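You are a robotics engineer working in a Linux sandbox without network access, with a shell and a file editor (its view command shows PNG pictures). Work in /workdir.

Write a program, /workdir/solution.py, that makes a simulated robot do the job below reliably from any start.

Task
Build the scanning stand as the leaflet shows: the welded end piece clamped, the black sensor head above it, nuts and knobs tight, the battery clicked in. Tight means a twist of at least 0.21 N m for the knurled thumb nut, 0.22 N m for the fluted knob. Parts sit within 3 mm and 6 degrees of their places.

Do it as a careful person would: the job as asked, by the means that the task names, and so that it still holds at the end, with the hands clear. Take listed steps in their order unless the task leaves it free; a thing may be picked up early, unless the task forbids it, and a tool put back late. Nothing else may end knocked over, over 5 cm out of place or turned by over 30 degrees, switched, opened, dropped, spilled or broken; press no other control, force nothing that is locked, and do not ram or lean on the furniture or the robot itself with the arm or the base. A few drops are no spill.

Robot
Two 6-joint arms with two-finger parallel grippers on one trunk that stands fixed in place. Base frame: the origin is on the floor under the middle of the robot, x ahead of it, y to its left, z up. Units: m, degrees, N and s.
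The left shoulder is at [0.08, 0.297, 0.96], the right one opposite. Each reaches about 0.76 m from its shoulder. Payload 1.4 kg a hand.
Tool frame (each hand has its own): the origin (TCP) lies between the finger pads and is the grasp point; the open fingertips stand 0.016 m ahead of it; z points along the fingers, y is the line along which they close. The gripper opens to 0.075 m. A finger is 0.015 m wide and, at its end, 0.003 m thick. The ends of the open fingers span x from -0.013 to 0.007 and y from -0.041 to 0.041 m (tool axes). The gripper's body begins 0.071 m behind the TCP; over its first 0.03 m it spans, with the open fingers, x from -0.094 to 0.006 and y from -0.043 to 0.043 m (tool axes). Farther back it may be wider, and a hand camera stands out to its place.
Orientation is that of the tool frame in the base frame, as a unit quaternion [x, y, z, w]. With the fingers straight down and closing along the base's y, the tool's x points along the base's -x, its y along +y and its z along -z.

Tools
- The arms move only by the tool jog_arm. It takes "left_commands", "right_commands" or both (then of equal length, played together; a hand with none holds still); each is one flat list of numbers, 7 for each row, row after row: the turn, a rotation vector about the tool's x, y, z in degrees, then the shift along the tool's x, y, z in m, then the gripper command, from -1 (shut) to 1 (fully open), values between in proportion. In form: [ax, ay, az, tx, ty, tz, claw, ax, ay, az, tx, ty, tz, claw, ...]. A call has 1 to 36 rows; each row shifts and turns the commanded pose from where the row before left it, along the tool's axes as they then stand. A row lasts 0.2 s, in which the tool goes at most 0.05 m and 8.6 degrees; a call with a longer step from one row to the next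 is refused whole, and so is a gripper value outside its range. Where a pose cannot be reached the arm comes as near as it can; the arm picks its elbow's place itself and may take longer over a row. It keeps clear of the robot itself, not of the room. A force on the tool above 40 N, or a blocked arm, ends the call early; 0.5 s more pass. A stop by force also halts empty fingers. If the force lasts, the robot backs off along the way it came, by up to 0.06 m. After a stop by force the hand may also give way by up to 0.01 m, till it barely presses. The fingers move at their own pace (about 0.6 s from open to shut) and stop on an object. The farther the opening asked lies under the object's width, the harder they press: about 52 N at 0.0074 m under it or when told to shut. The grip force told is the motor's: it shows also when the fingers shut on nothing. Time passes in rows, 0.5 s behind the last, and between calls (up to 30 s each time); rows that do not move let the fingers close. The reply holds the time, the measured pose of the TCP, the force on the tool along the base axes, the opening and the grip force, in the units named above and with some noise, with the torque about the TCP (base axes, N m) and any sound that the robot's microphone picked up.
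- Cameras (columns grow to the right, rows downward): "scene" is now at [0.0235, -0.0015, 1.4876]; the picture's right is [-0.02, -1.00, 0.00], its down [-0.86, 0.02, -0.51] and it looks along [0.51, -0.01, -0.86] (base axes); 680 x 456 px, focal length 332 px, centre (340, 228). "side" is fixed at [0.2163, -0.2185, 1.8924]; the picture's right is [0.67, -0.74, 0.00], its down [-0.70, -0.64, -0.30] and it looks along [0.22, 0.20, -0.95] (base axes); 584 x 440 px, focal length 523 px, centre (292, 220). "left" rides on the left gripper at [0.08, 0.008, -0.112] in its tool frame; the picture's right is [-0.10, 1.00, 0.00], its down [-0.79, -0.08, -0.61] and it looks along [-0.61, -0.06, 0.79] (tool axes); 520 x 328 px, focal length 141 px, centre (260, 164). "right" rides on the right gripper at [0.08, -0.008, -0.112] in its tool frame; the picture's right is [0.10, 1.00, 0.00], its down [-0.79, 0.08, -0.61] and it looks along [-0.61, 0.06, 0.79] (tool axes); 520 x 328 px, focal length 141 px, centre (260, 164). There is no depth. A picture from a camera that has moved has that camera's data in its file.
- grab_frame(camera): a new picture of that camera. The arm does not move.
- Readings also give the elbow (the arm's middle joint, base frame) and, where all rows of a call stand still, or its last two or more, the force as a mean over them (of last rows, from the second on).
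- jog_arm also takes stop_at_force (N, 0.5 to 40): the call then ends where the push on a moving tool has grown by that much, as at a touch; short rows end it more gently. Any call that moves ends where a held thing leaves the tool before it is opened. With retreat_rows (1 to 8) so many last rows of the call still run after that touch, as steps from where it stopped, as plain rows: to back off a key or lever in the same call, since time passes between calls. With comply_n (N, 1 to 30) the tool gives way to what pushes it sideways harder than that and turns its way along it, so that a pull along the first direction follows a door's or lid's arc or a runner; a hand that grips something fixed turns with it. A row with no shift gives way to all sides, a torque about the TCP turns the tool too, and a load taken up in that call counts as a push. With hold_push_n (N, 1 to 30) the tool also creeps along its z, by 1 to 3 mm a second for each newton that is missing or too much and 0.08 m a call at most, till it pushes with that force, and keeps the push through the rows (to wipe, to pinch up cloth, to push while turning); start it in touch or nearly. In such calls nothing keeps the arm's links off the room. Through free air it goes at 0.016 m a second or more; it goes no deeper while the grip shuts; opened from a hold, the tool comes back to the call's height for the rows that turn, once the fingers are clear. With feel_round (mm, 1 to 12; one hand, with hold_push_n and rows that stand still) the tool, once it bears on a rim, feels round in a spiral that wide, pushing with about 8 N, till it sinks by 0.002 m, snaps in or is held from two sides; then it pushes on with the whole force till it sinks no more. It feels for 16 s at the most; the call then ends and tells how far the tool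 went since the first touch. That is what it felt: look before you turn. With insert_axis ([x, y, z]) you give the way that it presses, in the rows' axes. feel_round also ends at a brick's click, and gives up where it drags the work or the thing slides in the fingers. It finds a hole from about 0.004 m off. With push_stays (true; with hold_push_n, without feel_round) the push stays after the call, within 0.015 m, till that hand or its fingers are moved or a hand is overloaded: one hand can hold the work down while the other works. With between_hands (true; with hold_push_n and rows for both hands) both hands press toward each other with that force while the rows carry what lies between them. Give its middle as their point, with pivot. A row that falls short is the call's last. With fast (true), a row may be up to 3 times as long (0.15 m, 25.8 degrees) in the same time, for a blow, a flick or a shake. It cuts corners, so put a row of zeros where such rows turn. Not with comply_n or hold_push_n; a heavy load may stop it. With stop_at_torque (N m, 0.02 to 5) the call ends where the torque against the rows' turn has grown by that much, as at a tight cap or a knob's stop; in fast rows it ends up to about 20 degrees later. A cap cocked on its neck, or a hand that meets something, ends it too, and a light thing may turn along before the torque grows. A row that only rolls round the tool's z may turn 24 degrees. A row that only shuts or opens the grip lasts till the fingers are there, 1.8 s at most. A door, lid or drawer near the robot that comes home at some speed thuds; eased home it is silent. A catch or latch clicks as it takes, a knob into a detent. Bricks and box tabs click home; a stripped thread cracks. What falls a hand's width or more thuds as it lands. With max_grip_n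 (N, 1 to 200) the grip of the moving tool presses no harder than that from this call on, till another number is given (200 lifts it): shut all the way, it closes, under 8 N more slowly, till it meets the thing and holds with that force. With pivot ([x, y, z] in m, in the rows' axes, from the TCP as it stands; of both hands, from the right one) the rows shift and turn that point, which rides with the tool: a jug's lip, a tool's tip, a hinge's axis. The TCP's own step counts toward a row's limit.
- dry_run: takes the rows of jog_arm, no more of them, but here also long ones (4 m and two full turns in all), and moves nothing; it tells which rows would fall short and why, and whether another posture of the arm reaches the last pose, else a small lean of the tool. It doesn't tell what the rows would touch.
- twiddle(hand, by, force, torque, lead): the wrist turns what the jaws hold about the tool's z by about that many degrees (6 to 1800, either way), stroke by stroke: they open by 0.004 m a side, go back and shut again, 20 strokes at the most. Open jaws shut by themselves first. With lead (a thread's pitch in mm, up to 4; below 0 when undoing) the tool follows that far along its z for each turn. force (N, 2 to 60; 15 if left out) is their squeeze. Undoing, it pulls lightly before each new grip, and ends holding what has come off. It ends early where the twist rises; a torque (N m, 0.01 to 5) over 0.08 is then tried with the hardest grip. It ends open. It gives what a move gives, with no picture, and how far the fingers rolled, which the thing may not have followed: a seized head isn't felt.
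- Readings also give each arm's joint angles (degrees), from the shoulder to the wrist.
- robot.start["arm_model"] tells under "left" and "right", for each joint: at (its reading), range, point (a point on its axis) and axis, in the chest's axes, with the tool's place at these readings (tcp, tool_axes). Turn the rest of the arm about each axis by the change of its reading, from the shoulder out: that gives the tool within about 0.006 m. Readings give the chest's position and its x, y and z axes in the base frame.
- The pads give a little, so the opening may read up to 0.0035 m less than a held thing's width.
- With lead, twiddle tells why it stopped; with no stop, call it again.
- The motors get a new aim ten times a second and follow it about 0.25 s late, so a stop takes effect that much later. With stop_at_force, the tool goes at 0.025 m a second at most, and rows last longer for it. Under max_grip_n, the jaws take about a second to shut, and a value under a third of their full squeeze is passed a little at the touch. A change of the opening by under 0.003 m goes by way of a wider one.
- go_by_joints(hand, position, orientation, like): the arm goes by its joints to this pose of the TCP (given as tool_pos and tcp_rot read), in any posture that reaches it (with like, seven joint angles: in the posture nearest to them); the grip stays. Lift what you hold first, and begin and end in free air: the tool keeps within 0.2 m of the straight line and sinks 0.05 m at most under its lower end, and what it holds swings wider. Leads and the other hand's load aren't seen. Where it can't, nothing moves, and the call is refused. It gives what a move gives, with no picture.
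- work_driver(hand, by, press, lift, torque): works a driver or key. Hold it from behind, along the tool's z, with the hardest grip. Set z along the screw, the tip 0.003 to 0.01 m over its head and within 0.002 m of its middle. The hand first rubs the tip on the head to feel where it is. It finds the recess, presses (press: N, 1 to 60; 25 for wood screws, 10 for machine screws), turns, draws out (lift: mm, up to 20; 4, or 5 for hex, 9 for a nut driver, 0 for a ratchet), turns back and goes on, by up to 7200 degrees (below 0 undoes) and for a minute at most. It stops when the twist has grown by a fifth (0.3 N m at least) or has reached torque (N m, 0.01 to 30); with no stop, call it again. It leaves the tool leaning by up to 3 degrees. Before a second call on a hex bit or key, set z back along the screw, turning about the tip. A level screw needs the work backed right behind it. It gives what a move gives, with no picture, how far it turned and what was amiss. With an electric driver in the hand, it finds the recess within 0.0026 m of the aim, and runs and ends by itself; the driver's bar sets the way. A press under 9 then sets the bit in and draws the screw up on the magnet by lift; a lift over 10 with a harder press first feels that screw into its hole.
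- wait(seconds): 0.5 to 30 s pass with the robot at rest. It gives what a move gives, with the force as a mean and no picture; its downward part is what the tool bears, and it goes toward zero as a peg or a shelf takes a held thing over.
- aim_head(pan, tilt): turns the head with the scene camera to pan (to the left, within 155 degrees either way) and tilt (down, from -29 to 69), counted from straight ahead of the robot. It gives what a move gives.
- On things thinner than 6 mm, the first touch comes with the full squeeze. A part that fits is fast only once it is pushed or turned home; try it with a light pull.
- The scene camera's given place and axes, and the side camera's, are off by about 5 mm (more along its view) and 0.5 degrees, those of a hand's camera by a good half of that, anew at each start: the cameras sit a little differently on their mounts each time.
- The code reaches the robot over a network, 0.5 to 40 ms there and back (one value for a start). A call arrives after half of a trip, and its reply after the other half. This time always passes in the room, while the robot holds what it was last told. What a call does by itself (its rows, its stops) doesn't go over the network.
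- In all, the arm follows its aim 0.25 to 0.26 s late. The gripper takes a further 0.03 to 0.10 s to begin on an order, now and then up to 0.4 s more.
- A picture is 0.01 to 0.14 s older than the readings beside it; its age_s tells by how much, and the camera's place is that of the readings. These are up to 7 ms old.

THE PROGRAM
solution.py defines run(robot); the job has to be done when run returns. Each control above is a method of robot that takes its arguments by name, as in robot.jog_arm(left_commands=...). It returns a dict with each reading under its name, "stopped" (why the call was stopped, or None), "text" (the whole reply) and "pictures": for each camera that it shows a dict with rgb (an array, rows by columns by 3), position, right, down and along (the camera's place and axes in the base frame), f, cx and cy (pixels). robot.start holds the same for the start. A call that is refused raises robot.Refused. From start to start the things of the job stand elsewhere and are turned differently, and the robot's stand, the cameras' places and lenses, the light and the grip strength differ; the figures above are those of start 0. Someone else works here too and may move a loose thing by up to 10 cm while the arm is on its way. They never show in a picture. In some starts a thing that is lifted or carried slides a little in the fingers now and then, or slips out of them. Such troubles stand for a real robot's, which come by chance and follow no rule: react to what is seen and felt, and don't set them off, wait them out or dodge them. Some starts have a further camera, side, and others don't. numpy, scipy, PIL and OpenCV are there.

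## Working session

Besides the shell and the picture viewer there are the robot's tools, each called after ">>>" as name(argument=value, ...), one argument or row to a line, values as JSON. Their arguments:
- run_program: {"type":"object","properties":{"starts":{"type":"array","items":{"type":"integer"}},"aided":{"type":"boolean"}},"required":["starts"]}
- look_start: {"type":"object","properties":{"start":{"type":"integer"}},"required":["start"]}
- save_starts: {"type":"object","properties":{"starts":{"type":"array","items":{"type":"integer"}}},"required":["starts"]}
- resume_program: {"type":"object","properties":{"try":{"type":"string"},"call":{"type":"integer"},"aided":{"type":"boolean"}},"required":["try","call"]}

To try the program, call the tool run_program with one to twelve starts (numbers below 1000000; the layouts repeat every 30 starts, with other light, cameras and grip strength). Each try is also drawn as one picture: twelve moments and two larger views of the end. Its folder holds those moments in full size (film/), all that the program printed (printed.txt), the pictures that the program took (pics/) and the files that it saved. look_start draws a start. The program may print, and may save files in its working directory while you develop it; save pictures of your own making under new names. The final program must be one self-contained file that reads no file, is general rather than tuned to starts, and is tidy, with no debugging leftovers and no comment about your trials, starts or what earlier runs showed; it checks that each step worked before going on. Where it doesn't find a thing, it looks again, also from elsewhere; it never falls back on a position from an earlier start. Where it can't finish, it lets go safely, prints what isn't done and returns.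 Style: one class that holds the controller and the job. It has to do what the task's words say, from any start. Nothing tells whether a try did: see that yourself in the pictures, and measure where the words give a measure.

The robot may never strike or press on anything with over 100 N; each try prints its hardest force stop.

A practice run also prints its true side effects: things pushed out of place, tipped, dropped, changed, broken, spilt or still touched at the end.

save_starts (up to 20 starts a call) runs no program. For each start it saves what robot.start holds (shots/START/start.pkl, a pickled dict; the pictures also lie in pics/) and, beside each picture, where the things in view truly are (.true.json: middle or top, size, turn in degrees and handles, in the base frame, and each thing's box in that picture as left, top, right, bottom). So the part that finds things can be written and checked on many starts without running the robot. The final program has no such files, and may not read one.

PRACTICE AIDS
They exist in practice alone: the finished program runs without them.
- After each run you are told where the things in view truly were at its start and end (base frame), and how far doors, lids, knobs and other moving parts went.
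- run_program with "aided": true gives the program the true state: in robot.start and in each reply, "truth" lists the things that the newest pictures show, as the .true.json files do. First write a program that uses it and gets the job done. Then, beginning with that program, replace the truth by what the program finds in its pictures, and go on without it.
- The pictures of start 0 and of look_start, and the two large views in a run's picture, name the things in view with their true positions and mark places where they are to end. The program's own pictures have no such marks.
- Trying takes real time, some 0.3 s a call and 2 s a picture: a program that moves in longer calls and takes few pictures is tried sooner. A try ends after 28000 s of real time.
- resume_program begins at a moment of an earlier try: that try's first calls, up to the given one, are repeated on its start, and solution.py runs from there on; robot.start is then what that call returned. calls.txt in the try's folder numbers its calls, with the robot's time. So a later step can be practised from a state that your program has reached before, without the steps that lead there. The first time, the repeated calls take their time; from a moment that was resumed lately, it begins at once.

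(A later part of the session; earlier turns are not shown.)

```bash
cd /workdir/dev && cat p60_spot.py p80_calib.py p81_find.py
```

```text
# --------------------------------------------------------- spotting parts

def ramp(values, none, full):
    return np.clip((values - none) / (full - none), 0, 1)


def cover(view, bodies, colour=None):
    """The pixels that these bodies, or their solids of one colour, take up."""
    mask = np.zeros(view.rgb.shape[:2], np.uint8)
    for shape, frame in bodies:
        for one in shape.solids:
            if colour in (None, one.colour):
                pixels, depth = project(view, apply(frame, one.corners))
                if depth.max() > 0.01:
                    corners = np.int32(pixels.clip(-1e4, 1e4) * 16)
                    cv2.fillConvexPoly(mask, cv2.convexHull(corners), 1, shift=4)
    return mask


def grown(mask, pixels):
    return cv2.dilate(mask, cv2.getStructuringElement(cv2.MORPH_ELLIPSE, (2 * pixels + 1,) * 2))


def colour_maps(view, screens):
    """For each colour of the kit, how much each pixel has it, judged against the table's wood."""
    spots = corners_of(np.arange(-0.21, 0.4, 0.02), np.arange(-0.57, 0.58, 0.02), (0.002,))
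    pixels, depth = project(view, spots)
    bare = in_picture(view, pixels) & (depth > 0.03) & ~hidden(view.pose[:3, 3], spots, screens, 0)
    wood = sample(view.rgb, pixels[None, bare])[0] if bare.any() else view.rgb.reshape(-1, 3)
    red, green, blue = np.moveaxis(np.log(view.rgb / np.median(wood + 1, 0) + 0.04), 2, 0)
    blur = [cv2.GaussianBlur(one, (0, 0), 0.7) for one in (green - red, blue - green)]
    light, (greener, bluer) = np.maximum(red, green - 0.15), blur
    return {
        'black': ramp(light, -0.55, -0.95) * ramp(greener, -0.4, -0.2) * ramp(greener, 0.6, 0.4)
        * ramp(bluer, -0.45, -0.2),
        'brass': ramp(bluer, -0.22, -0.5) * ramp(greener, -0.48, -0.36) * ramp(greener, 0.12, 0.04),
        'red': ramp(greener, -0.25, -0.5) * ramp(bluer, -0.45, -0.25),
        'orange': ramp(greener, -0.08, -0.2) * ramp(bluer, -0.04, -0.2),
        'steel': ramp(bluer + greener, 0.04, 0.14) * ramp(light, -1, -0.7),
        'white': ramp(np.maximum(bluer, bluer / 2 + 1.5 * greener), 0.06, 0.18)
        * ramp(light, -0.7, -0.3) * ramp(greener, 0.5, 0.35),
        'olive': np.maximum(ramp(greener - 0.55 * bluer, 0.05, 0.11) * ramp(greener, 0.02, 0.07),
                            ramp(light, -0.6, -1) * ramp(bluer, 0.15, 0))
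        * ramp(greener, 0.45, 0.3) * ramp(greener, -0.25, -0.1),
        'blue': ramp(greener, 0.33, 0.55)}


def on_table(points, margin):
    """Which points lie over the table, grown by the margin, short of its far corners."""
    off = (points - TABLE.middle)[..., :2]
    return ((np.abs(off) < TABLE.solids[0].half[:2] + margin).all(-1)
            & (off[..., 0] + np.abs(off[..., 1]) < 0.8))


def evidence(view, bodies):
    """For each colour: 1 where it shows unexplained, -1 where not, near 0 where things confuse."""
    fixed = [(PLATE, ORIGIN), (RACKS, ORIGIN)]
    rows, columns = np.indices(view.rgb.shape[:2])
    beyond = ~on_table(ray_to_height(view, np.dstack([columns, rows]), 0.015), 0.01)
    grey = grown(cover(view, fixed), 2) > 0
    busy = (grown(cover(view, bodies + [(MARKS, ORIGIN)]), 2) > 0) | beyond
    maps = {}
    for colour, share in view.colours.items():
        confusing = busy | grey & (colour in ('white', 'steel', 'olive'))
        trust = np.where(share > 0.5, np.where(confusing, 0.1, 1), np.where(busy, 0.3, 1))
        maps[colour] = np.float32((2 * share - 1) * trust)
    return maps


def likeness(view, maps, kind, frame, screens=(), slide=0.0):
    """How much the picture looks like the part at this pose, up to about 2.

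    The part may slide level by this share of its size in the picture; its best pose comes second.
    """
    middle = apply(frame, kind.shape.middle)
    pixels, depth = project(view, apply(frame, kind.shape.points))
    places, tangents = outline(view, kind.shape, frame, screens, 100)
    if depth.min() < 0.02 or len(places) < 6:
        return 0.0, frame
    corner, size = np.floor(pixels.min(0)) - 5, np.int32(np.ptp(pixels, axis=0)) + 12
    crop = Record(pose=view.pose, focal=view.focal, centre=view.centre - corner,
                  rgb=np.empty((*size[::-1], 0)))
    inside = cover(crop, [(kind.shape, frame)], kind.colour)
    whole = grown(cover(crop, [(kind.shape, frame)]), 1)
    steps = np.linspace(-1, 1, 11) * slide * np.sqrt(whole.sum()) if slide else (0,)
    shifts = corners_of(steps, steps, (0,))[:, None, :2]

    def over(mask):
        spots = np.argwhere(mask)[:, ::-1] + corner
        return sample(maps[kind.colour], spots[::len(spots) // 250 + 1] + shifts)

    if not inside.any():
        return 0.0, frame
    frames = shifted(np.repeat(frame[None], len(shifts), 0), ray_to_height(
        view, project(view, middle)[0] + shifts[:, 0], middle[2]) - middle if slide else 0)
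    score = (over(inside).mean(1) - 1.5 * over(grown(whole, 2) - whole).clip(0, 1).mean(1)
             + 1.5 * edge_support(view, frames, places, tangents, 1 if slide else 0))
    return score.max(), frames[np.argmax(score)]


def ground_height(points):
    """The height of the table, the plate or the peg block under these points."""
    heights = np.zeros(points.shape[:-1])
    for one in (PLATE.solids[0], RACKS.solids[0]):
        heights[(np.abs(points - one.middle) < one.half)[..., :2].all(-1)] = one.corners[:, 2].max()
    return heights


def higher_than(level, bodies):
    """The bodies without those of their solids that end at this level or under it."""
    return [(Record(points=shape.points, solids=[
        one for one in shape.solids if apply(frame, one.corners)[:, 2].max() > level + MM]), frame)
        for shape, frame in bodies]


def blobs(view, maps, kind, centre, reach):
    """Places within reach of the centre where the part's colour gathers."""
    steps, found = np.arange(-reach, reach, 3 * MM), []
    for level in (0, DECK * MM):
        grid = corners_of(centre[0] + steps, centre[1] + steps, (level,))
        grid = grid.reshape(len(steps), len(steps), 3)
        pixels, depth = project(view, grid + min(kind.shape.middle[2], 0.035) * Z)
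        share = sample(maps[kind.colour], pixels) * (in_picture(view, pixels) & (depth > 0.03))
        share = cv2.GaussianBlur(ramp(share, 0.12, 1), (0, 0), 0.45 * kind.shape.radius / (3 * MM),
                                 borderType=cv2.BORDER_CONSTANT)
        peaks = (share >= cv2.dilate(share, np.ones((5, 5)))) & (share > 0.08)
        if level:
            peaks &= ground_height(grid) > 0
        found += zip(share[peaks], grid[peaks])
    return [place for _, place in sorted(found, key=lambda one: -one[0])]


def rest_poses(kind, rests, step):
    """Poses in which the part can lie with its middle over the origin, and how odd each is."""
    for rest in rests:
        folds = len(kind.twins) if abs(rest[2, 2]) > 0.99 else 1
        odd = 0.25 * (rest[2, 2] < 0.9)
        for yaw in np.arange(0, 360 / folds - 1, 30 if odd else step):
            frame = spin(Z, yaw) @ rest
            yield shifted(frame, -apply(frame, kind.shape.middle) * (1, 1, 0)), odd


def settled(shots, kind, frame, tip=1.0, rise=1.5 * MM):
    """The part's likeness and pose after a fit to these (view, maps, screens) shots."""
    freedom = np.diag([6 * MM, 6 * MM, rise, tip, tip, 12])
    frame = fit([(view, screens) for view, _, screens in shots], kind.shape, frame, freedom,
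                (4, 3, 2, 2) if len(shots) > 1 else (3, 2, 2, 2)).pose
    return np.mean([likeness(view, maps, kind, frame, screens)[0]
                    for view, maps, screens in shots]), frame


def best_pose(shots, kind, place):
    """The likeness and pose of a part that rests about here."""
    view, maps, _ = shots[0]
    guesses = [(*likeness(view, maps, kind, shifted(frame, place), slide=0.45), odd)
               for frame, odd in rest_poses(kind, kind.rests, 5 if kind.shape.radius > 0.1 else 15)]
    guesses.sort(key=lambda one: one[2] - one[0])
    rise, fits = 10 * MM if kind.shape.radius > 0.1 else 1.5 * MM, []
    for score, frame, odd in guesses[:2 + 2 * len(shots)]:
        if score >= guesses[0][0] - 0.5:
            frame = likeness(view, maps, kind, frame, slide=0.15)[1]
            score, frame = settled(shots, kind, frame, rise=rise)
            fits.append((score - odd - 0.15 * (place[2] > 0), frame))
    return max(fits, key=lambda one: one[0])


LIKELY = 0.7

# Large parts are looked for first, so that their patches are not taken for small ones.
SEARCH_ORDER = [('sensor bridge', 'welded end piece', 'battery'),
                ('black sensor head', 'strap clamp'),
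                ('fluted knob', 'rest button', 'knurled thumb nut', 'locating pin',
                 'reference target'),
                ('square post',)]


def middle_of(part):
    return apply(part.pose, part.kind.shape.middle)


def offset(part, frame):
    """How far the part's tip is from where it would be at this pose."""
    return apply(part.pose, part.kind.tip) - apply(frame, part.kind.tip)


def apart(a, b):
    """The level distance between points."""
    return np.linalg.norm((a - b)[..., :2], axis=-1)


    # ----------------------------------------------------- calibrating

    def picture(self, camera):
        return view_of(self.robot.grab_frame(camera=camera)['pictures'][camera])

    def find_bench(self):
        """Clears the head camera's view, and finds the base plate in it."""
        for arm in self.arms:
            self.sync(arm)
            self.glide(arm, self.parking(arm), step=0.035)
        for tilt in (56, 50, 62):
            self.read(self.robot.aim_head(pan=0, tilt=tilt))
            view = self.picture('scene')
            guess = sweep(view, PLATE, pose((0.52, 0, 0.74)), (0.2, 0.3, 12))
            best = fit([(view, [])], PLATE, guess, np.c_[LEVEL * 0.03, LEVEL_TURN * 5,
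                                                         camera_freedom(view, guess[:3, 3])],
                       (5, 4, 3, 2, 2, 2), most=600)
            if best.found > 0.55:
                bench = pose(best.pose[:3, 3], heading(best.pose[:3, 0]) * Z)
                self.scene_pose = inverse(best.pose) @ view.pose
                for arm in self.arms:
                    arm.foot = inverse(bench) @ arm.stand
                    self.locate(arm)
                view.pose = self.scene_pose
                self.trunk = [(TRUNK, inverse(bench))]
                leaning = pose((0.22, 0, 0), 30 * Y)
                self.fixtures.append((LEAFLET, sweep(view, LEAFLET, leaning, (0.1, 0.2, 18))))
                return
        raise RuntimeError('the base plate is not to be seen')

    def learn(self, arm, view, screens, shape, camera_for, far=False):
        """Corrects the arm's errors by how a known shape shows in a picture of its camera.

        camera_for gives the camera's pose in the shape's axes for given errors.
        """
        view.pose = camera_for(arm.errors)
        values, vectors = np.linalg.eigh(arm.spread / np.outer(DOUBT, DOUBT))
        root = DOUBT[:, None] * vectors * np.sqrt(values.clip(0, None))
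        seeming = view.pose @ inverse(camera_for(arm.errors + 0.01 * root.T))
        turns = Rotation.from_matrix(seeming[:, :3, :3]).as_rotvec(degrees=True)
        freedom = 100 * np.c_[apply(seeming, shape.middle) - shape.middle, turns].T
        if far:
            best = search(view, screens, shape, ORIGIN, freedom)
        else:
            best = fit([(view, screens)], shape, ORIGIN, freedom, (5, 4, 3, 2, 2, 2), most=500)
        if best.count < 100 or best.found < 0.6 or np.linalg.norm(best.amounts) > 8:
            return False
        arm.errors = arm.errors + root @ best.amounts
        arm.spread = root @ np.linalg.solve(np.eye(len(root)) + best.told / 2, root.T)
        view.pose = camera_for(arm.errors)
        return True

    def look(self, arm, far=False):
        """A picture from the hand, whose pose is corrected by what shows of the stand."""
        def on_hand(errors):
            return arm.mount @ small_motion(errors[..., MOUNT])

        view = self.picture(arm.name)
        if arm.mount is None:
            arm.mount = inverse(arm.stand @ chain(arm.joints)[-1]) @ view.pose
        if far:
            self.learn(arm, view, [], finger_outline(arm.gap), on_hand, far)
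        self.forget(arm, 0.97)
        marks = [part for part in self.parts if part.seat is not None and part.name in CARRIERS]
        stand = joined(PLATE, *[moved(part.kind.shape, part.pose) for part in marks])
        screens = [(shape, frame) for shape, frame in self.bodies(arm)[2:] + arm_bodies(arm)[-1:]
                   if not any(frame is part.pose for part in marks)]
        if arm.part:
            screens.append((arm.part.kind.shape, arm.part.pose))
        view.anchored = self.learn(arm, view, screens, stand,
                                   lambda errors: true_tool(arm, errors) @ on_hand(errors), far)
        self.locate(arm)
        view.robot = [body for one in self.arms for body in arm_bodies(one)[-(one is arm):]]
        return view

    def overview(self):
        """A picture from the head, with the arms out of the way."""
        for arm in self.arms:
            self.park(arm)
        view = self.picture('scene')
        view.pose = self.scene_pose
        view.robot = [body for arm in self.arms for body in arm_bodies(arm)]
        return view

    def viewpoints(self, arm, target, nearest, farthest, margin=0.025, without=None):
        """Tool poses, with room round them, from which the hand's camera sees this point."""
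        count, uniform = 5000, self.chance.uniform
        swing = heading(target - arm.foot[:3, 3])
        tools = (spin(Z, swing + uniform(-80, 80, count)) @ spin(Y, uniform(-80, 0, count))
                 @ spin(Z, uniform(-90, 90, count)) @ FINGERS_DOWN)
        rays = unit(np.c_[uniform(-0.42, -0.1, count), uniform(-0.5, 0.5, count), np.ones(count)])
        spots = EYE + rays * uniform(nearest, farthest, (count, 1))
        tools = shifted(tools, target - np.einsum('nij,nj->ni', tools[:, :3, :3], spots))
        tools = tools[leeway(arm, posture(arm, tools)) > 12][:500]
        free = arm_room(arm, posture(arm, tools), WIDE_OPEN, self.bodies(arm), enough=2 * margin)
        tools = tools[free > margin]
        return tools[~hidden(target, apply(tools, EYE), self.bodies(arm, without), 0)]

    def calibrate(self, arm):
        """Looks at the base plate from unlike postures till the arm's errors are known."""
        seen = []
        for _ in range(16):
            tools = self.viewpoints(arm, 0.03 * Z, 0.2, 0.36, 0.03 if seen else 0.06)
            eyes = apply(tools, EYE)
            bent = posture(arm, tools)[:, 2] > STRAIGHT + 40 * (len(seen) < 3)
            tools = tools[bent & (angle(eyes, Z) < (65 if seen else 50))]
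            postures = posture(arm, tools)
            if seen:
                merit = np.linalg.norm((postures[:, None] - seen) * (3, 1, 1, 1, 1, 0.5),
                                       axis=2).min(1)
            else:
                merit = -np.abs(postures[:, 4:]).sum(1)
            self.travel(arm, tools[np.argmax(merit)])
            if self.look(arm, far=True).anchored:
                seen.append(postures[np.argmax(merit)])
            if len(seen) == 7:
                return self.park(arm)
        raise RuntimeError(f'the {arm.name} camera does not find the base plate')

    # --------------------------------------------------- finding parts

    def shots(self, views, without=None):
        """Each view with its colour evidence and with what may hide a part in it."""
        known = self.fixtures[3:] + [(part.kind.shape, part.pose) for part in self.parts
                                     if part is not without]
        shots = []
        for view in views:
            screens = self.fixtures[1:3] + known + view.robot
            if view.colours is None:
                view.colours = colour_maps(view, screens)
            shots.append((view, evidence(view, known + view.robot), screens))
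        return shots

    def lacking(self, name):
        return len(KINDS[name].seats) - sum(part.name == name for part in self.parts)

    def spot(self, views, centre, reach, wanted):
        """Adds the parts of the wanted kinds that show within reach of the centre."""
        def add(name, score, frame):
            self.parts.append(Record(name=name, kind=KINDS[name], pose=frame, seat=None,
                                     score=score + 0.5 * len(views)))

        for frame in POST_RACK if 'square post' in wanted else ():
            vacant = all(apart(part.pose[:3, 3], frame[:3, 3]) > 0.015 for part in self.parts)
            if vacant and apart(frame[:3, 3], centre) < reach:
                score, frame = settled(self.shots(views), KINDS['square post'], frame)
                if score > 0.2:
                    add('square post', score + 1, frame)
        for names in SEARCH_ORDER:
            names = [name for name in names
                     if name in wanted and (self.lacking(name) or name != 'square post')]
            shots, found, taken = names and self.shots(views), [], []
            for name in names:
                kind = KINDS[name]
                for place in blobs(*shots[0][:2], kind, centre, reach)[:len(kind.seats) * 5 - 2]:
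                    score, frame = best_pose(shots, kind, place)
                    size = cover(views[0], [(kind.shape, frame)], kind.colour).sum() + 1
                    if score > LIKELY:
                        found.append((score + 0.3 * np.log(size), score, frame, name))
            for _, score, frame, name in sorted(found, key=lambda one: -one[0]):
                body = [(KINDS[name].shape, frame)]
                mask = cover(views[0], body)
                if (mask & cover(views[0], taken)).sum() < 0.35 * mask.sum():
                    add(name, score, frame)
                    taken += body
            for name in names:
                while self.lacking(name) < 0:
                    self.drop_from_list(min(self.loose(name), key=lambda part: part.score))

    def loose(self, name=None):
        return [part for part in self.parts if part.seat is None and name in (None, part.name)
                and not any(part is arm.part for arm in self.arms)]

    def drop_from_list(self, part):
        self.parts = [other for other in self.parts if other is not part]

    def lose(self, part, how):
        """Notes that a part has to be looked for anew, and ends the step under way."""
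        self.drop_from_list(part)
        self.lost_at = middle_of(part)
        raise RuntimeError(f'the {part.name} {how}')

    def shows(self, views, part):
        """How much the views look like the part where it is thought to be."""
        return settled(self.shots(views, part), part.kind, part.pose)[0]

    def renew(self, views, centre, reach):
        """Finds the loose parts round this point afresh; hidden ones are kept as they were."""
        stale = [part for part in self.loose() if apart(middle_of(part), centre) < reach]
        for part in stale:
            self.drop_from_list(part)
        colours = [part.kind.colour for part in stale]
        self.spot(views, centre, reach + 0.02, [name for name in KINDS if self.lacking(name)
                                                or KINDS[name].colour in colours])
        for part in stale:
            alone = all(apart(middle_of(part), middle_of(other)) > 0.02 for other in self.loose())
            if alone and self.lacking(part.name) and self.shows(views, part) > -0.35:
                part.score = 0
                self.parts.append(part)

    def measure(self, views, part):
        """Fits a part closely, and lets it lean or stand higher if the views ask for that."""
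        shots = self.shots(views, part)
        score, part.pose = settled(shots, part.kind, part.pose, tip=0.3)
        free_score, free = settled(shots, part.kind, part.pose, tip=15, rise=10 * MM)
        free_score, free = settled(shots, part.kind, free, tip=15, rise=10 * MM)
        if free_score > score and angle(free[:3, 2], part.pose[:3, 2]) > 4:
            part.pose = free

    def take_turn(self, arm):
        """Gets the other arm out of this one's way."""
        for other in self.arms:
            if other is not arm:
                self.park(other)

    def close_views(self, point, size, without=None):
        """Two pictures of a place, from unlike sides, by the nearer hand."""
        arm = min(self.arms, key=lambda one: apart(one.foot[:3, 3], point))
        self.take_turn(arm)
        arm.opening, views = WIDE_OPEN, []
        tools = np.vstack([self.viewpoints(arm, point, near + size, near + size + 0.08,
                                           without=without) for near in (0.13, 0.21, 0.29)])
        if not len(tools):
            raise LookupError('no hand can look there')
        eyes = apply(tools, EYE) - point
        cost = (np.abs(angle(eyes, Z) - 33) / 20 + np.linalg.norm(eyes, axis=1) * 12
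                + np.abs(posture(arm, tools) - arm.posture).max(1) / 150)
        for _ in range(2):
            best = np.argmin(cost)
            self.travel(arm, tools[best])
            views.append(self.look(arm))
            cost += 3 * ramp(angle(eyes, eyes[best]), 50, 0)
        return views

    def survey(self, name):
        """Looks for a missing part with the head, then with the hands where least has been seen."""
        spots = corners_of(np.arange(-0.21, 0.36, 0.02), np.arange(-0.6, 0.61, 0.02), (0.02,))
        spots[:, 2] += ground_height(spots)
        spots = spots[on_table(spots, 0)
                      & ~hidden(self.scene_pose[:3, 3], spots, self.fixtures[3:], 0)]
        doubt, missing = 1.0 + 5 * (apart(spots, self.lost_at) < 0.12), self.lacking(name)
        views, centre, reach = [self.overview()], 0.1 * X, 0.64
        for _ in range(16):
            for view in views:
                known = len(self.parts)
                self.spot([view], centre, reach, [name])
                for hint in self.parts[known:]:
                    with suppress(LookupError):
                        self.inspect(hint)
                if self.lacking(name) < missing:
                    return
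                doubt[in_picture(view, project(view, spots)[0]) & (apart(spots, centre) < reach)
                      & ~hidden(view.pose[:3, 3], spots, self.bodies(alone=True) + view.robot,
                                0.004)] *= 0.15
            centre = spots[np.argmax((apart(spots[:, None], spots) < 0.08) @ doubt)]
            doubt[apart(spots, centre) < 0.08] *= 0.3
            views, reach = [], 0.2
            with suppress(LookupError):
                views = self.close_views(centre, 0.06)
        raise LookupError(f'a {name} is nowhere to be seen')

    def inspect(self, part):
        """The part as it shows now, from close by, where it was last seen."""
        middle = middle_of(part)
        views = self.close_views(middle + 0.01 * Z, part.kind.shape.radius, part)
        self.renew(views, middle, 0.06)
        for fresh in sorted(self.loose(part.name), key=lambda one: apart(middle_of(one), middle)):
            if apart(middle_of(fresh), middle) < 0.04:
                self.measure(views, fresh)
                return fresh
        self.lost_at = middle
        raise LookupError(f'the {part.name} is not where it was')

    def find(self, name, near):
        """The loose part of this kind that lies nearest to a point, freshly measured."""
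        if self.lacking(name):
            self.survey(name)
        return self.inspect(min(self.loose(name), key=lambda one: apart(middle_of(one), near)))
```

```bash
cd /workdir/dev && cat p30_vision.py p40_arm.py; cat dbg.py e11.py lg.sh ed.py
```

```text
# ----------------------------------------------------------------- seeing
# A view is a picture with its camera's pose, focal length and centre.

def view_of(picture):
    axes = np.stack([picture['right'], picture['down'], picture['along']], 1)
    rgb = np.asarray(picture['rgb'], np.float32)
    return Record(pose=pose(picture['position'], turn_between(np.eye(3), axes)), rgb=rgb,
                  focal=picture['f'], centre=np.array([picture['cx'], picture['cy']]) - 0.5,
                  floor=np.float32(0.15 * rgb.mean() + 1), fields={}, colours=None)


def project(view, points):
    """Pixel places and depths of points."""
    local = apply(inverse(view.pose), points)
    depth = np.maximum(local[..., 2], 1e-3)
    return local[..., :2] / depth[..., None] * view.focal + view.centre, depth


def in_picture(view, pixels, border=3):
    size = np.array(view.rgb.shape[1::-1])
    return ((pixels > border) & (pixels < size - 1 - border)).all(-1)


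def ray_to_height(view, pixels, height):
    """Where the rays through these pixels meet a level plane."""
    flat = (np.asarray(pixels, float) - view.centre) / view.focal
    rays = np.concatenate([flat, np.ones_like(flat[..., :1])], -1) @ view.pose[:3, :3].T
    eye = view.pose[:3, 3]
    return eye + rays * (height - eye[2]) / np.minimum(rays[..., 2:], -1e-3)


def sample(image, pixels, smooth=cv2.INTER_LINEAR):
    grid = pixels.reshape(-1, pixels.shape[-2], 2).astype(np.float32)
    values = cv2.remap(image, grid, None, smooth, borderMode=cv2.BORDER_REPLICATE)
    return values.reshape(pixels.shape[:-1] + image.shape[2:])


def hidden(eye, points, bodies, margin):
    """Which points lie behind one of these (shape, pose) bodies, grown by the margin."""
    out = np.zeros(len(points), bool)
    for shape, frame in bodies:
        back = inverse(frame)
        starts, end = apply(back, points), apply(back, eye)
        rays = unit(end - starts)
        for one in shape.solids:
            middle, planes, reach = one.middle, one.planes, np.linalg.norm(one.half) + abs(margin)
            along = np.maximum(np.sum((middle - starts) * rays, 1), 0)
            miss = np.linalg.norm(starts + rays * along[:, None] - middle, axis=1)
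            near = np.flatnonzero((miss < reach) & ~out)
            if len(near):
                first = starts[near] @ planes[:, :3].T + planes[:, 3] - margin
                fall = first - (planes[:, :3] @ end + planes[:, 3] - margin)
                cut = first / np.where(fall == 0, 1e-12, fall)
                enter = np.where(fall >= 0, cut, 0).max(1).clip(0, None)
                leave = np.where(fall < 0, cut, 1).min(1).clip(None, 1)
                out[near] = enter < leave
    return out


def outline(view, shape, frame, screens=(), most=300):
    """The places and tangents, in the shape's axes, of its edges that show in the view."""
    edges, eye = shape.edges, view.pose[:3, 3]
    to_eye = unit(apply(inverse(frame), eye) - edges[:, :3])
    face_a, face_b = np.sum(to_eye * edges[:, 6:9], 1), np.sum(to_eye * edges[:, 9:12], 1)
    bend = np.sum(edges[:, 6:9] * edges[:, 9:12], 1)
    sharp = (bend < 0.75) | (bend > 0.99995)
    edges = edges[(face_a * face_b < 0) | sharp & (np.minimum(face_a, face_b) > 0.15)]
    points = apply(frame, edges[:, :3])
    pixels, depth = project(view, points)
    ahead = project(view, apply(frame, edges[:, :3] + edges[:, 3:6] * edges[:, 12:]))[0]
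    length = np.linalg.norm(ahead - pixels, axis=1) * (in_picture(view, pixels) & (depth > 0.02))
    marks = np.floor(np.cumsum(length) / max(1.0, length.sum() / most))
    picked = np.flatnonzero(np.diff(marks, prepend=0))
    picked = picked[~hidden(eye, points[picked], [(shape, frame)], -0.1 * MM)]
    picked = picked[~hidden(eye, points[picked], screens, 1.5 * MM)]
    return edges[picked, :3], edges[picked, 3:6]


def pixels_and_normals(view, frame, places, tangents):
    pixels = project(view, apply(frame, places))[0]
    along = unit(project(view, apply(frame, places + tangents * 0.1 * MM))[0] - pixels)
    return pixels, np.stack([-along[..., 1], along[..., 0]], -1)


def edge_field(view, blur):
    """Edge strength from 0 to 1, as a vector at twice the edge's angle, blurred."""
    if blur not in view.fields:
        smooth = np.log(cv2.GaussianBlur(view.rgb, (0, 0), 0.7) + view.floor)
        dx, dy = (cv2.Sobel(smooth, -1, *order, scale=1 / 8) for order in ((1, 0), (0, 1)))
        field = np.dstack([(dx * dx - dy * dy).sum(2), (2 * dx * dy).sum(2)])
        field /= np.linalg.norm(field, axis=2, keepdims=True) + 0.006
        view.fields[blur] = cv2.GaussianBlur(field, (0, 0), blur) if blur else field
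    return view.fields[blur]


def edge_support(view, frames, places, tangents, blur=0):
    """How well the outline lies on the picture's edges at each of these poses, up to 1."""
    pixels, normals = pixels_and_normals(view, frames, places, tangents)
    doubled = np.stack([normals[..., 0] ** 2 - normals[..., 1] ** 2,
                        2 * normals[..., 0] * normals[..., 1]], -1)
    agreement = np.sum(sample(edge_field(view, blur), pixels) * doubled, -1)
    return (agreement * in_picture(view, pixels)).mean(-1)


def nearest_edges(view, pixels, normals, reach):
    """For each pixel, the step along its normal to the likeliest edge and that edge's weight."""
    steps = np.arange(-reach - 1, reach + 1.01, 0.5)
    line = pixels[:, None] + steps[:, None] * normals[:, None]
    aside = normals[:, None, ::-1] * (0.6, -0.6)
    profile = sum(sample(view.rgb, line + k * aside, cv2.INTER_CUBIC) for k in (-1, 1)) / 2
    level = profile.mean(1, keepdims=True) + view.floor
    slope = np.linalg.norm((profile[:, 2:] - profile[:, :-2]) / level, axis=2)
    before, here, after = slope[:, :-2], slope[:, 1:-1], slope[:, 2:]
    steps = steps[2:-2]
    strength = np.where((here >= before) & (here > after), here ** 2 / (here ** 2 + 0.015), 0)
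    best = np.argmax(strength * np.exp(-(steps / reach) ** 2), 1)
    at = np.arange(len(best)), best
    curve = np.maximum(2 * here[at] - before[at] - after[at], 1e-6)
    return steps[best] + np.clip(0.25 * (after[at] - before[at]) / curve, -0.5, 0.5), strength[at]


def fit(views, shape, frame, freedom, reaches=(4, 3, 2, 2), start=None, most=300):
    """Moves a shape onto the edges in these (view, screens) pairs.

    The columns of freedom are the motions about the shape's middle, each a shift and a rotation
    vector, by which it may be off frame at one sigma. Returns the pose, the amounts of these
    motions, what the pictures tell about the amounts, and the share of edges that were found.
    """
    middle = apply(frame, shape.middle)
    amounts = np.zeros(freedom.shape[1]) if start is None else start.copy()
    identity = np.eye(len(amounts))
    told, found, count = 0 * identity, 0.0, 0

    def current():
        return about(middle, pose(*np.split(freedom @ amounts, 2))) @ frame

    for turn, reach in enumerate(reaches):
        now, rows = current(), []
        if turn % 2 == 0:
            outlines = [outline(view, shape, now, screens, most) for view, screens in views]
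        for (view, _), (places, tangents) in zip(views, outlines):
            if len(places) < 4:
                continue
            pixels, normals = pixels_and_normals(view, now, places, tangents)
            points = apply(now, places)
            pull = np.stack([np.sum((project(view, points + 1e-5 * axis)[0] - pixels) * normals, 1)
                             for axis in (X, Y, Z)], 1) / 1e-5
            lever = np.cross(points - apply(now, shape.middle), pull)
            rows.append(np.column_stack([*nearest_edges(view, pixels, normals, reach),
                                         np.c_[pull, np.radians(lever)] @ freedom]))
        if not rows:
            break
        rows = np.vstack(rows)
        gaps, strength, effect = rows[:, 0], rows[:, 1], rows[:, 2:]
        step = 0 * amounts
        for width in reach * np.array([0.6, 0.4, 0.25, 0.2]):
            left = gaps - effect @ step
            weight = strength / (1 + (left / width) ** 2) ** 2 / (0.3 * reach) ** 2
            told = effect.T @ (effect * weight[:, None])
            step = np.linalg.solve(told + identity, effect.T @ (weight * gaps) - amounts)
        amounts += step
        count = len(gaps)
        found = np.mean((np.abs(gaps - effect @ step) < 0.8) & (strength > 0.2))
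    return Record(pose=current(), amounts=amounts, told=told, found=found, count=count)


def search(view, screens, shape, frame, freedom, tries=3000):
    """Like fit in one view, for a shape that may be many pixels off."""
    places, tangents = outline(view, shape, frame, screens, 200)
    if len(places) < 20:
        return fit([(view, screens)], shape, frame, freedom)
    chance, middle = np.random.default_rng(0), apply(frame, shape.middle)
    basis = np.linalg.svd(freedom, full_matrices=False)[2]
    amounts = chance.normal(size=(tries, len(basis))) @ basis
    for blur, spread in ((5, 0.3), (3, 0.1), (2, 0.04), (1, 0)):
        frames = about(middle, small_motion(amounts @ freedom.T)) @ frame
        best = amounts[np.argsort(-edge_support(view, frames, places, tangents, blur))[:20]]
        nudges = chance.normal(0, spread, (1000, len(basis))) @ basis
        amounts = np.r_[best, np.repeat(best, 50, 0) + nudges]
    fits = [fit([(view, screens)], shape, frame, freedom, (6, 4, 3, 2, 2, 2), start, 500)
            for start in best[:3]]
    return max(fits, key=lambda one: one.found)


def sweep(view, shape, frame, spans):
    """The pose, within these spans in x, y and yaw of frame, at which a shape shows best."""
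    spans = np.array(spans, float)
    for blur, steps in ((3, (0.01, 0.01, 3)), (1, (0.002, 0.002, 1))):
        places, tangents = outline(view, shape, frame, most=160)
        xs, ys, yaws = (np.arange(-span, span + 1e-6, step) for span, step in zip(spans, steps))
        shifts, found = pose(corners_of(xs, ys, (0,))), []
        for yaw in yaws:
            frames = shifts @ about(frame[:3, 3], spin(Z, yaw)) @ frame
            support = edge_support(view, frames, places, tangents, blur)
            found.append((support.max(), frames[np.argmax(support)]))
        frame, spans = max(found, key=lambda one: one[0])[1], np.array(steps)
    return frame


def camera_freedom(view, point, shift=6 * MM, turn=0.5):
    """How a thing at this point seems to move when the camera is off its given pose."""
    freedom = np.diag([shift] * 3 + [turn] * 3)
    freedom[:3, 3:] = np.cross(np.radians(freedom[3:, 3:]), point - view.pose[:3, 3]).T
    return freedom


LEVEL, LEVEL_TURN = np.eye(6)[:, :2], np.eye(6)[:, 5:]


# ------------------------------------------------------------------- arms

AXES = (Z, Y, Y, Y, X, Z)
LINKS = pose([(0.02, 0, 0), (0, 0, 0.264), (0.245, 0, 0.06), (0, 0, -0.074), (0, 0, 0),
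              (-0.044, 0, -0.1663)])
MASSES = [(1, 1.47, (0, 0, 0.13)), (2, 0.98, (0.12, 0, 0.055)), (3, 0.47, (0.055, 0, -0.055)),
          (4, 0.4, (0, 0, 0)), (5, 0.6, (0, 0, -0.055))]
STRAIGHT = -76.24
LOWEST = np.array([-140, -80, STRAIGHT + 8, -174, -84, -117])
HIGHEST = np.array([140, 115, 80, -4, 84, 117])
RESERVE = np.array([2, 2, 6, 1.8, 3, 0.8])
FINGERS_DOWN = spin(Y, 180)
EYE = np.array([0.08, 0, -0.112])

# About how far each joint trails its command through friction, and its N m for each degree.
DRAG = np.array([0.27, 0.8, 0.6, 0.65, 0.35, 0.4])
STIFFNESS = np.radians([80, 80, 80, 10, 10, 10])

# What the readings may be off by: small motions of the camera on the hand, of the arm's foot and
# of the hand; the joints' offsets, their give for each N m and their play; and the loss of reach
# with the elbow nearly straight. USUAL holds the likeliest values and DOUBT their sigmas.
MOUNT, FOOT, WANDER, OFFSET, GIVE, PLAY = (slice(first, first + 6) for first in range(0, 36, 6))
SHORT = 36
USUAL = np.r_[np.zeros(24), (0, 0.05, 0.035, 0.5, 0.9, 0), (0.16, 0.05, 0, 0, 0.05, 0.05), 3 * MM]
DOUBT = np.r_[[3 * MM] * 3, [0.25] * 3, [10 * MM] * 3, [1.0] * 3, [0.8 * MM] * 3, [0.25] * 3,
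              (1, 1, 1, 3, 2, 4), (0.01, 0.03, 0.03, 0.25, 0.4, 0.01), [0.06] * 6, 3 * MM]

UPPER_ARM, FOREARM = 0.264, np.hypot(0.245, 0.06)
BENDS = np.linspace(0, 175, 701)
SPANS = np.abs(UPPER_ARM + FOREARM * np.exp(1j * np.radians(BENDS)))


def straightness(bend):
    """How strongly an error of reach tells on the elbow; 1 at a bend of 20 degrees."""
    lever = np.sin(np.radians(np.maximum(bend, 6) / 2))
    return 0.188 * lever / (lever ** 2 + 0.0025)


def chain(joints, short=0.0):
    """The poses of the six links and of the tool, in the axes of the arm's foot."""
    frames, frame = [], np.eye(4)
    for k in range(6):
        frames.append(frame @ spin(AXES[k], joints[..., k]))
        frame = frames[-1] @ LINKS[k]
        if k == 2:
            loss = np.asarray(short * straightness(joints[..., 2] - STRAIGHT) ** 2)[..., None]
            frame = shifted(frame, -loss * unit((frame - frames[1])[..., :3, 3]))
    return frames + [frame @ FINGERS_DOWN]


def joints_for(tool, short=0.0):
    """The joint angles for a tool pose in the foot's axes; out of reach the arm is straight."""
    wrist = apply(tool, np.array([-0.044, 0, -0.1663]))
    swing = heading(wrist)
    hand = (spin(Z, -swing) @ tool @ FINGERS_DOWN)[..., :3, :3]
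    pitch = np.arctan2(hand[..., 0, 2], hand[..., 2, 2])
    out = np.hypot(wrist[..., 0], wrist[..., 1]) - 0.02 + 0.074 * np.sin(pitch)
    up = wrist[..., 2] + 0.074 * np.cos(pitch)
    spans = SPANS - short * straightness(BENDS) ** 2
    widest = np.argmax(spans)
    bend = np.radians(np.interp(-np.hypot(out, up), -spans[widest:], BENDS[widest:], left=0))
    shoulder = np.arctan2(out, up) - np.angle(UPPER_ARM + FOREARM * np.exp(1j * bend))
    elbow = bend + np.radians(STRAIGHT)
    rest = [shoulder, elbow, pitch - shoulder - elbow, -np.arcsin(hand[..., 1, 2].clip(-1, 1)),
            np.arctan2(hand[..., 1, 0], hand[..., 1, 1])]
    return np.stack([swing, *np.degrees(rest)], -1)


def weight_torques(joints):
    frames, torques = chain(joints), np.zeros_like(joints)
    for link, mass, centre in MASSES:
        at = apply(frames[link], np.array(centre, float))
        for k in range(link + 1):
            moment = np.cross(at - frames[k][..., :3, 3], -9.81 * mass * Z)
            torques[..., k] += np.sum(moment * (frames[k][..., :3, :3] @ AXES[k]), -1)
    return torques


def strain(joints, point, force):
    """How far the command must lead the joints to exert a force at this point of the tool."""
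    *frames, tool = chain(joints)
    torques = [np.sum(np.cross(apply(tool, point) - frame[..., :3, 3], force)
                      * (frame[..., :3, :3] @ axis), -1) for frame, axis in zip(frames, AXES)]
    return np.stack(torques, -1) / STIFFNESS


def joint_errors(errors, joints, sides):
    """By how much the joints truly stand off their readings, on these sides of their play."""
    return (errors[..., OFFSET] + errors[..., GIVE] * weight_torques(joints)
            - errors[..., PLAY] * sides)


def true_tool(arm, errors):
    """Where the tool truly is on the bench, given these errors of the readings."""
    joints = arm.joints + joint_errors(errors, arm.joints, arm.sides)
    return (small_motion(errors[..., FOOT]) @ arm.foot @ chain(joints, errors[..., SHORT])[-1]
            @ small_motion(errors[..., WANDER]))


def true_chain(arm, joints):
    """The links and the tool on the bench, at these true joint angles."""
    foot = small_motion(arm.errors[FOOT]) @ arm.foot
    return foot @ np.array(chain(joints, arm.errors[SHORT]))


def posture(arm, tools):
    """The true joint angles that put the tool at these poses on the bench."""
    foot, wander = small_motion(arm.errors[FOOT]) @ arm.foot, small_motion(arm.errors[WANDER])
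    return joints_for(inverse(foot) @ tools @ inverse(wander), arm.errors[SHORT])


def leeway(arm, joints):
    """How far the joint nearest to its limit is from it, be it truly or as it reads."""
    both = np.array([joints, joints - arm.errors[OFFSET]])
    return np.minimum(both - LOWEST, HIGHEST - both).min((0, -1))


# A finger from its tip to its root: z, the least x and the thickness.
FINGER = np.array([(16, -5, 2.5), (10, -10, 3.2), (-8, -23, 6), (-34, -48, 16), (-50, -68, 23),
                   (-71, -94, 23)])


def finger_outline(gap):
    half = gap / 2 / MM
    line = [(6.5, half + 22.95, -50), (6.5, half + 16, -34), (6.5, half + 5.9, -8),
            (6.5, half + 2.57, 14.2), (6.5, half, 14.2), (-10.1, half, 10), (-24, half, -10),
            (-35.2, half, -28)]
    facing = np.array([0.6, 0, -0.8])
    return joined(*[drawn(np.array(line) * (1, s, 1), facing, closed=False) for s in SIDES])


@cache
def hand_shape(gap_mm):
    pieces = [solid(corners_of((-94, 8), (-50, 50), (-105, -68)), 50),
              lathed((34, -105), (34, -200), x=-44)]
    for s in SIDES:
        for section in (FINGER[:3], FINGER[2:]):
            pieces.append(solid(np.vstack([
                corners_of((x, 6.5), (s * gap_mm / 2, s * (gap_mm / 2 + thick)), (z,))
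                for z, x, thick in section]), 50))
    return joined(*pieces)


@cache
def hand_balls(side, gap_mm):
    """Balls, as rows of place and radius in the tool's axes, that cover the hand and camera."""
    balls = [(x, y, -88, 23) for x in (-77, -44, -11) for y in (-33, 0, 33)]
    balls += [(-44, 0, z, 40) for z in (-125, -155, -185)] + [(84, 8 * side, -117, 21)]
    balls += [(x, 4 * side, -120, 11) for x in (5, 22, 39, 56)]
    for z in (14, 9, 3, -4, -12, -22, -33, -45, -58):
        least, thick = (np.interp(-z, -FINGER[:, 0], FINGER[:, k]) for k in (1, 2))
        radius = thick / 2 + np.interp(-z, (-14, 20), (0.6, 3))
        count = int((6.5 - least - thick) / (1.6 * radius + 1)) + 2
        balls += [(x, s * (gap_mm + thick) / 2, z, radius) for s in SIDES
                  for x in np.linspace(least + thick / 2, 6.5 - thick / 2, count)]
    return np.array(balls) * MM


TRUNK = joined(box(480, 960, 0, 905, x=-65), lathed((70, 900), (70, 1550)),
               *[lathed((80, 900), (80, 1000), x=60, y=300 * s) for s in SIDES])
LINK_BALLS = {2: np.array([(x, 0, 60, 42) for x in (50, 100, 150, 200, 245)]) * MM,
              3: np.array([(45, 0, -25, 42), (45, 0, -74, 45), (0, 0, -74, 42)]) * MM}
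LINK_SHAPES = {1: joined(box(90, 100, -50, 310)), 2: joined(box(330, 90, -45, 100, x=120)),
               3: joined(box(130, 90, -115, 40, x=25)), 6: joined(box(100, 46, -134, -98, x=52))}


def arm_bodies(arm):
    """The arm's links and its hand as (shape, pose) bodies."""
    frames = true_chain(arm, arm.posture)
    return ([(shape, frames[link]) for link, shape in LINK_SHAPES.items()]
            + [(hand_shape(round(arm.gap / MM)), arm.tool)])


def arm_room(arm, joints, gap, bodies, load=np.zeros((0, 4)), enough=0.03):
    """The arm's distance from the bodies in these postures; load holds more balls on the hand."""
    frames = true_chain(arm, joints)
    balls = {**LINK_BALLS, 6: np.r_[hand_balls(arm.side, round(gap / MM)), load]}
    centres = [apply(frames[link], rows[:, :3]) for link, rows in balls.items()]
    radii = np.vstack(list(balls.values()))[:, 3]
    return room(np.concatenate(centres, -2), radii, bodies, enough)


def room(centres, radii, bodies, enough=0.03):
    """For each set of balls, the least distance to these bodies, capped at enough."""
    points = centres.reshape(-1, 3)
    radii = np.broadcast_to(radii, centres.shape[:-1]).ravel()
    free = np.full(len(points), enough)
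    for shape, frame in bodies:
        corners = apply(frame, shape.points)
        near = np.arange(len(points))
        for k in (2, 1, 0):
            at, margin = points[near, k], radii[near] + enough
            near = near[(at > corners[:, k].min() - margin) & (at < corners[:, k].max() + margin)]
        local = apply(inverse(frame), points[near])
        for one in shape.solids if len(near) else ():
            off = local - one.middle
            over = np.abs(off) - one.half
            if one.round:
                over = np.c_[np.hypot(off[:, 0], off[:, 1]) - one.half[0], over[:, 2]]
            distance = np.linalg.norm(over.clip(0, None), axis=1) + over.max(1).clip(None, 0)
            free[near] = np.minimum(free[near], distance - radii[near])
    return free.reshape(centres.shape[:-1]).min(-1)




import pickle, time, builtins, traceback
np.set_printoptions(precision=1,suppress=True,linewidth=200,floatmode='fixed')
T0 = time.time(); _f = open('out.txt', 'w')
def log(*a): builtins.print(*a, file=_f, flush=True)
def six(T): return np.r_[T[:3,3]*1e3,turn_between(ORIGIN,T)]
class Spy:
    def __init__(s, r): s.r = r; s.start = r.start; s.Refused = r.Refused; s.n = 0; s.t = 0; s.truth = []; s.last = None
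    def __getattr__(s, name):
        def call(**k):
            out = getattr(s.r, name)(**k); s.n += 1; s.t = out.get('t', s.t)
            if name == 'grab_frame': s.truth = out.get('truth') or []
            else: s.last = out
            return out
        return call
def short(x):
    if isinstance(x, Record): return getattr(x, 'name', None) or (f'found {x.found:.2f}/{x.count} amt {x.amounts}' if hasattr(x, 'found') else f'{x.arm.name} grip{six(x.grip.tool)} -> {six(x.end)} seat {x.seat} q{posture(x.arm,x.end@x.grip.tool)}' if hasattr(x,'end') else f'grip{six(x.tool)}' if hasattr(x, 'width') else f'target{six(x.pose)} seat {x.seat}' if hasattr(x, 'seat') else 'R')
    if isinstance(x, np.ndarray): return str(six(x) if x.shape == (4, 4) else x * 1e3)
    if isinstance(x, (list, tuple)): return ' '.join(short(y) for y in x)
    return f'{x:.4g}' if isinstance(x, float) else '' if callable(x) or isinstance(x, dict) or x is None else str(x)
class Dbg(StandBuilder):
    def __init__(s, robot): super().__init__(Spy(robot)); s.file = open('log.pkl', 'wb'); s.k = 0; s.depth = 0
    def keep(s, view, **more):
        d = {k: v for k, v in vars(view).items() if k in ('pose', 'focal', 'centre', 'anchored')}
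        d['png'] = cv2.imencode('.png', view.rgb.astype(np.uint8))[1]
        d.update(n=s.robot.n, truth=s.robot.truth, parts=[(p.name, p.pose, p.seat) for p in s.parts], leaflet=s.fixtures[-1][1],
                 held=[(a.part.name, a.part.pose) for a in s.arms if a.part],
                 arms=[{k: v for k, v in vars(a).items() if k not in ('part', 'spread')} for a in s.arms], **more)
        pickle.dump(d, s.file); s.file.flush(); s.k += 1
    def look(s, arm, far=False):
        before = arm.tool; v = super().look(arm, far)
        log('  ' * s.depth + f'look#{s.k}', arm.name[0], *([np.r_[(arm.tool[:3,3]-before[:3,3])*1e3, turn_between(before, arm.tool)]] if v.anchored else []))
        s.keep(v, cam=arm.name); return v
    def overview(s):
        v = super().overview(); log('  ' * s.depth + f'scene#{s.k}'); s.keep(v, cam='scene'); return v
    def read(s, r):
        extra = [l for l in r.get('text', '').split('\n') if l and not l.startswith(('t:', 'left_', 'right_', 'chest', 'head pan', 'stops so far')) and 'allow a turn' not in l]
        if hasattr(s, 'k') and (extra or r.get('stopped')): log('  ' * s.depth + f'!! n{s.robot.n}', r.get('stopped'), '|', ' / '.join(extra)[:400])
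        return super().read(r)
    def bear(s, arm, frame, force, rows=2):
        r = super().bear(arm, frame, force, rows); g = getattr(s, 'goal', None)
        if g is not None: log('  ' * s.depth + 'b', force, '>', np.r_[offset(arm.part, g) * 1e3, turn_between(g, arm.part.pose)], f'{arm.force[2]:.1f}')
        return r
    def follow(s, arm, path, free=True, **o):
        d = arm.drag.copy(); r = super().follow(arm, path, free, **o)
        if free and arm.part and arm.part.kind.weight > .9:
            v = strain(arm.posture, apply(arm.hold, arm.part.kind.shape.middle), Z); log('  ' * s.depth + f'weight {((arm.command - arm.joints - arm.ways * DRAG) / DRAG) @ (v / DRAG) / ((v / DRAG) @ (v / DRAG)):.1f}')
        return r
    def twist(s, arm, part):
        t = super().twist(arm, part); log('  ' * s.depth + f'twist {t:.2f}'); return t
    def height_on_stud(s, arm, part, seat):
        h = super().height_on_stud(arm, part, seat); log('  ' * s.depth + f'height {h*1e3:.1f} t{s.robot.t:.0f}', [(t['centre'][2], t['yaw']) for t in s.robot.truth if t['name'] == part.name and t['centre'][2] > .78]); return h
    def place(s, move):
        s.goal = move.end; a = move.arm
        log('  ' * s.depth + f'place n{s.robot.n} t{s.robot.t:.0f} gap {a.gap*1e3:.1f} force', a.force, 'hold err', six(a.hold @ a.grip.tool)); super().place(move)
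    def check_hold(s, arm, slack=1.):
        b = super().check_hold(arm, slack); g = getattr(s, 'goal', ORIGIN)
        log('  ' * s.depth + 'hold', short(b), '>', np.r_[offset(arm.part, g) * 1e3, turn_between(g, arm.part.pose)], f'{arm.force[2]:.1f}'); return b
    def sitting(s, views, part):
        r = super().sitting(views, part); sc, b = s.note
        log('  ' * s.depth + f'sitting {part.name} {r is not None} score {sc:.2f} found {b.found:.2f}/{b.count}', np.r_[-offset(part, b.pose) * 1e3, turn_between(part.pose, b.pose)], s.true(part)); return r
    def true(s, part):
        T = [(np.array(t['centre']) - BENCH, t['yaw']) for t in s.robot.truth if t['name'] == part.name]
        c, y = min(T, key=lambda t: np.linalg.norm(t[0] - middle_of(part)), default=(None, 0))
        return '' if c is None else f'true-mine {(c - middle_of(part)) * 1e3} yaw {y}'
    def measure(s, views, part):
        super().measure(views, part); log('  ' * s.depth + 'measured', part.name, six(part.pose), f'{part.score:.1f}', s.true(part))
    def checkpoint(s):
        s.read(s.robot.wait(seconds=.5))
        for p in s.parts: del p.kind
        pickle.dump({k: v for k, v in vars(s).items() if k not in ('robot', 'file', 'k', 'depth', 'mishaps') and not callable(v)}, open(f'state{s.robot.n}.pkl', 'wb')); log('CHECKPOINT', s.robot.n, f'real {time.time() - T0:.0f} cpu {time.process_time():.0f}')
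        for p in s.parts: p.kind = KINDS[p.name]
    def restore(s, path):
        vars(s).update(pickle.load(open(path, 'rb'))); s.robot.n = int(path.split('state')[-1][:-4])
        for p in s.parts: p.kind = KINDS[p.name]
        s.read(s.robot.start)
def traced(name, entry):
    def call(s, *a, **k):
        if entry: log('  ' * s.depth + f'{name} n{s.robot.n} t{s.robot.t:.0f}', short(a))
        s.depth += entry
        try: out = getattr(StandBuilder, name)(s, *a, **k)
        except Exception as e:
            if not hasattr(e, 'told'): e.told = 1; log('  ' * s.depth + 'RAISED', name, repr(e), '' if type(e) in (RuntimeError, LookupError) else traceback.format_exc())
            raise
        finally: s.depth -= entry
        if short(out): log('  ' * (s.depth + entry) + name + ' ->', short(out))
        return out
    if hasattr(StandBuilder, name): setattr(Dbg, name, call)
for _n in 'calibrate inspect plan pick insert release screw recover confirm fetch survey fit_part hook sink put_down drag snap let_go'.split(): traced(_n, 1)
for _n in 'track obstacle lifting dragging park lay_out prepare'.split(): traced(_n, 0)
class Over(BaseException): pass
def run(robot):
    global BENCH
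    at=np.r_[robot.start['left_tool_pos'],robot.start['right_tool_pos']]
    k=min(IDS,key=lambda k:np.linalg.norm(at-IDS[k][0])); BENCH=np.array(IDS[k][1]); log('start',k)
    s=Dbg(robot); fit_part=s.fit_part; rec=s.recover
    def capped(*a):
        if s.robot.t>CAP: raise Over
        s.checkpoint(); fit_part(*a)
    def recover():
        rec()
        if s.robot.t>CAP: raise Over
    s.fit_part=capped; s.recover=recover
    try:
        if k in TOP:
            s.prepare()
            for a in s.arms: s.calibrate(a)
            for st in [('square post',0),('square post',1),('sensor bridge',0),('black sensor head',0),('battery',0),('fluted knob',k%2)]: s.persist(s.fit_part,*st,tries=2)
        else:
            s.screw=lambda *a: None
            s.build()
    except Over: log('OVER',s.robot.t)
    except Exception: log(traceback.format_exc())
CAP=600; TOP=(1,9,12,15)
# lg.sh RUN from to [exclude]
sed -n "/$2/,/$3/p" /workdir/runs/$1/out.txt | grep -v "${4:-^$}" | sed "/^Traceback/,\$d" | grep -v "^  File\|^ *[~^][~^]\|weight\|inspect ->\|plan ->" | sed 's/\.0\b//g; s/\([^ ]\)  */\1 /g; s/\[ /[/g; s/-0\([] ]\)/0\1/g' | cut -c1-${W:-170}
def sub(f,a,b):
    f+='_'
    import glob
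    f,=glob.glob('/workdir/dev/'+f+'*.py'); s=open(f).read(); assert s.count(a)==1,(f,s.count(a),a); open(f,'w').write(s.replace(a,b))
def cut(f,a,z,b):
    f+='_'
    import glob
    f,=glob.glob('/workdir/dev/'+f+'*.py'); s=open(f).read(); assert s.count(a)==1,(f,s.count(a),a); i=s.index(a); j=s.index(z,i+1) if z else len(s); open(f,'w').write(s[:i]+b+s[j:])
```

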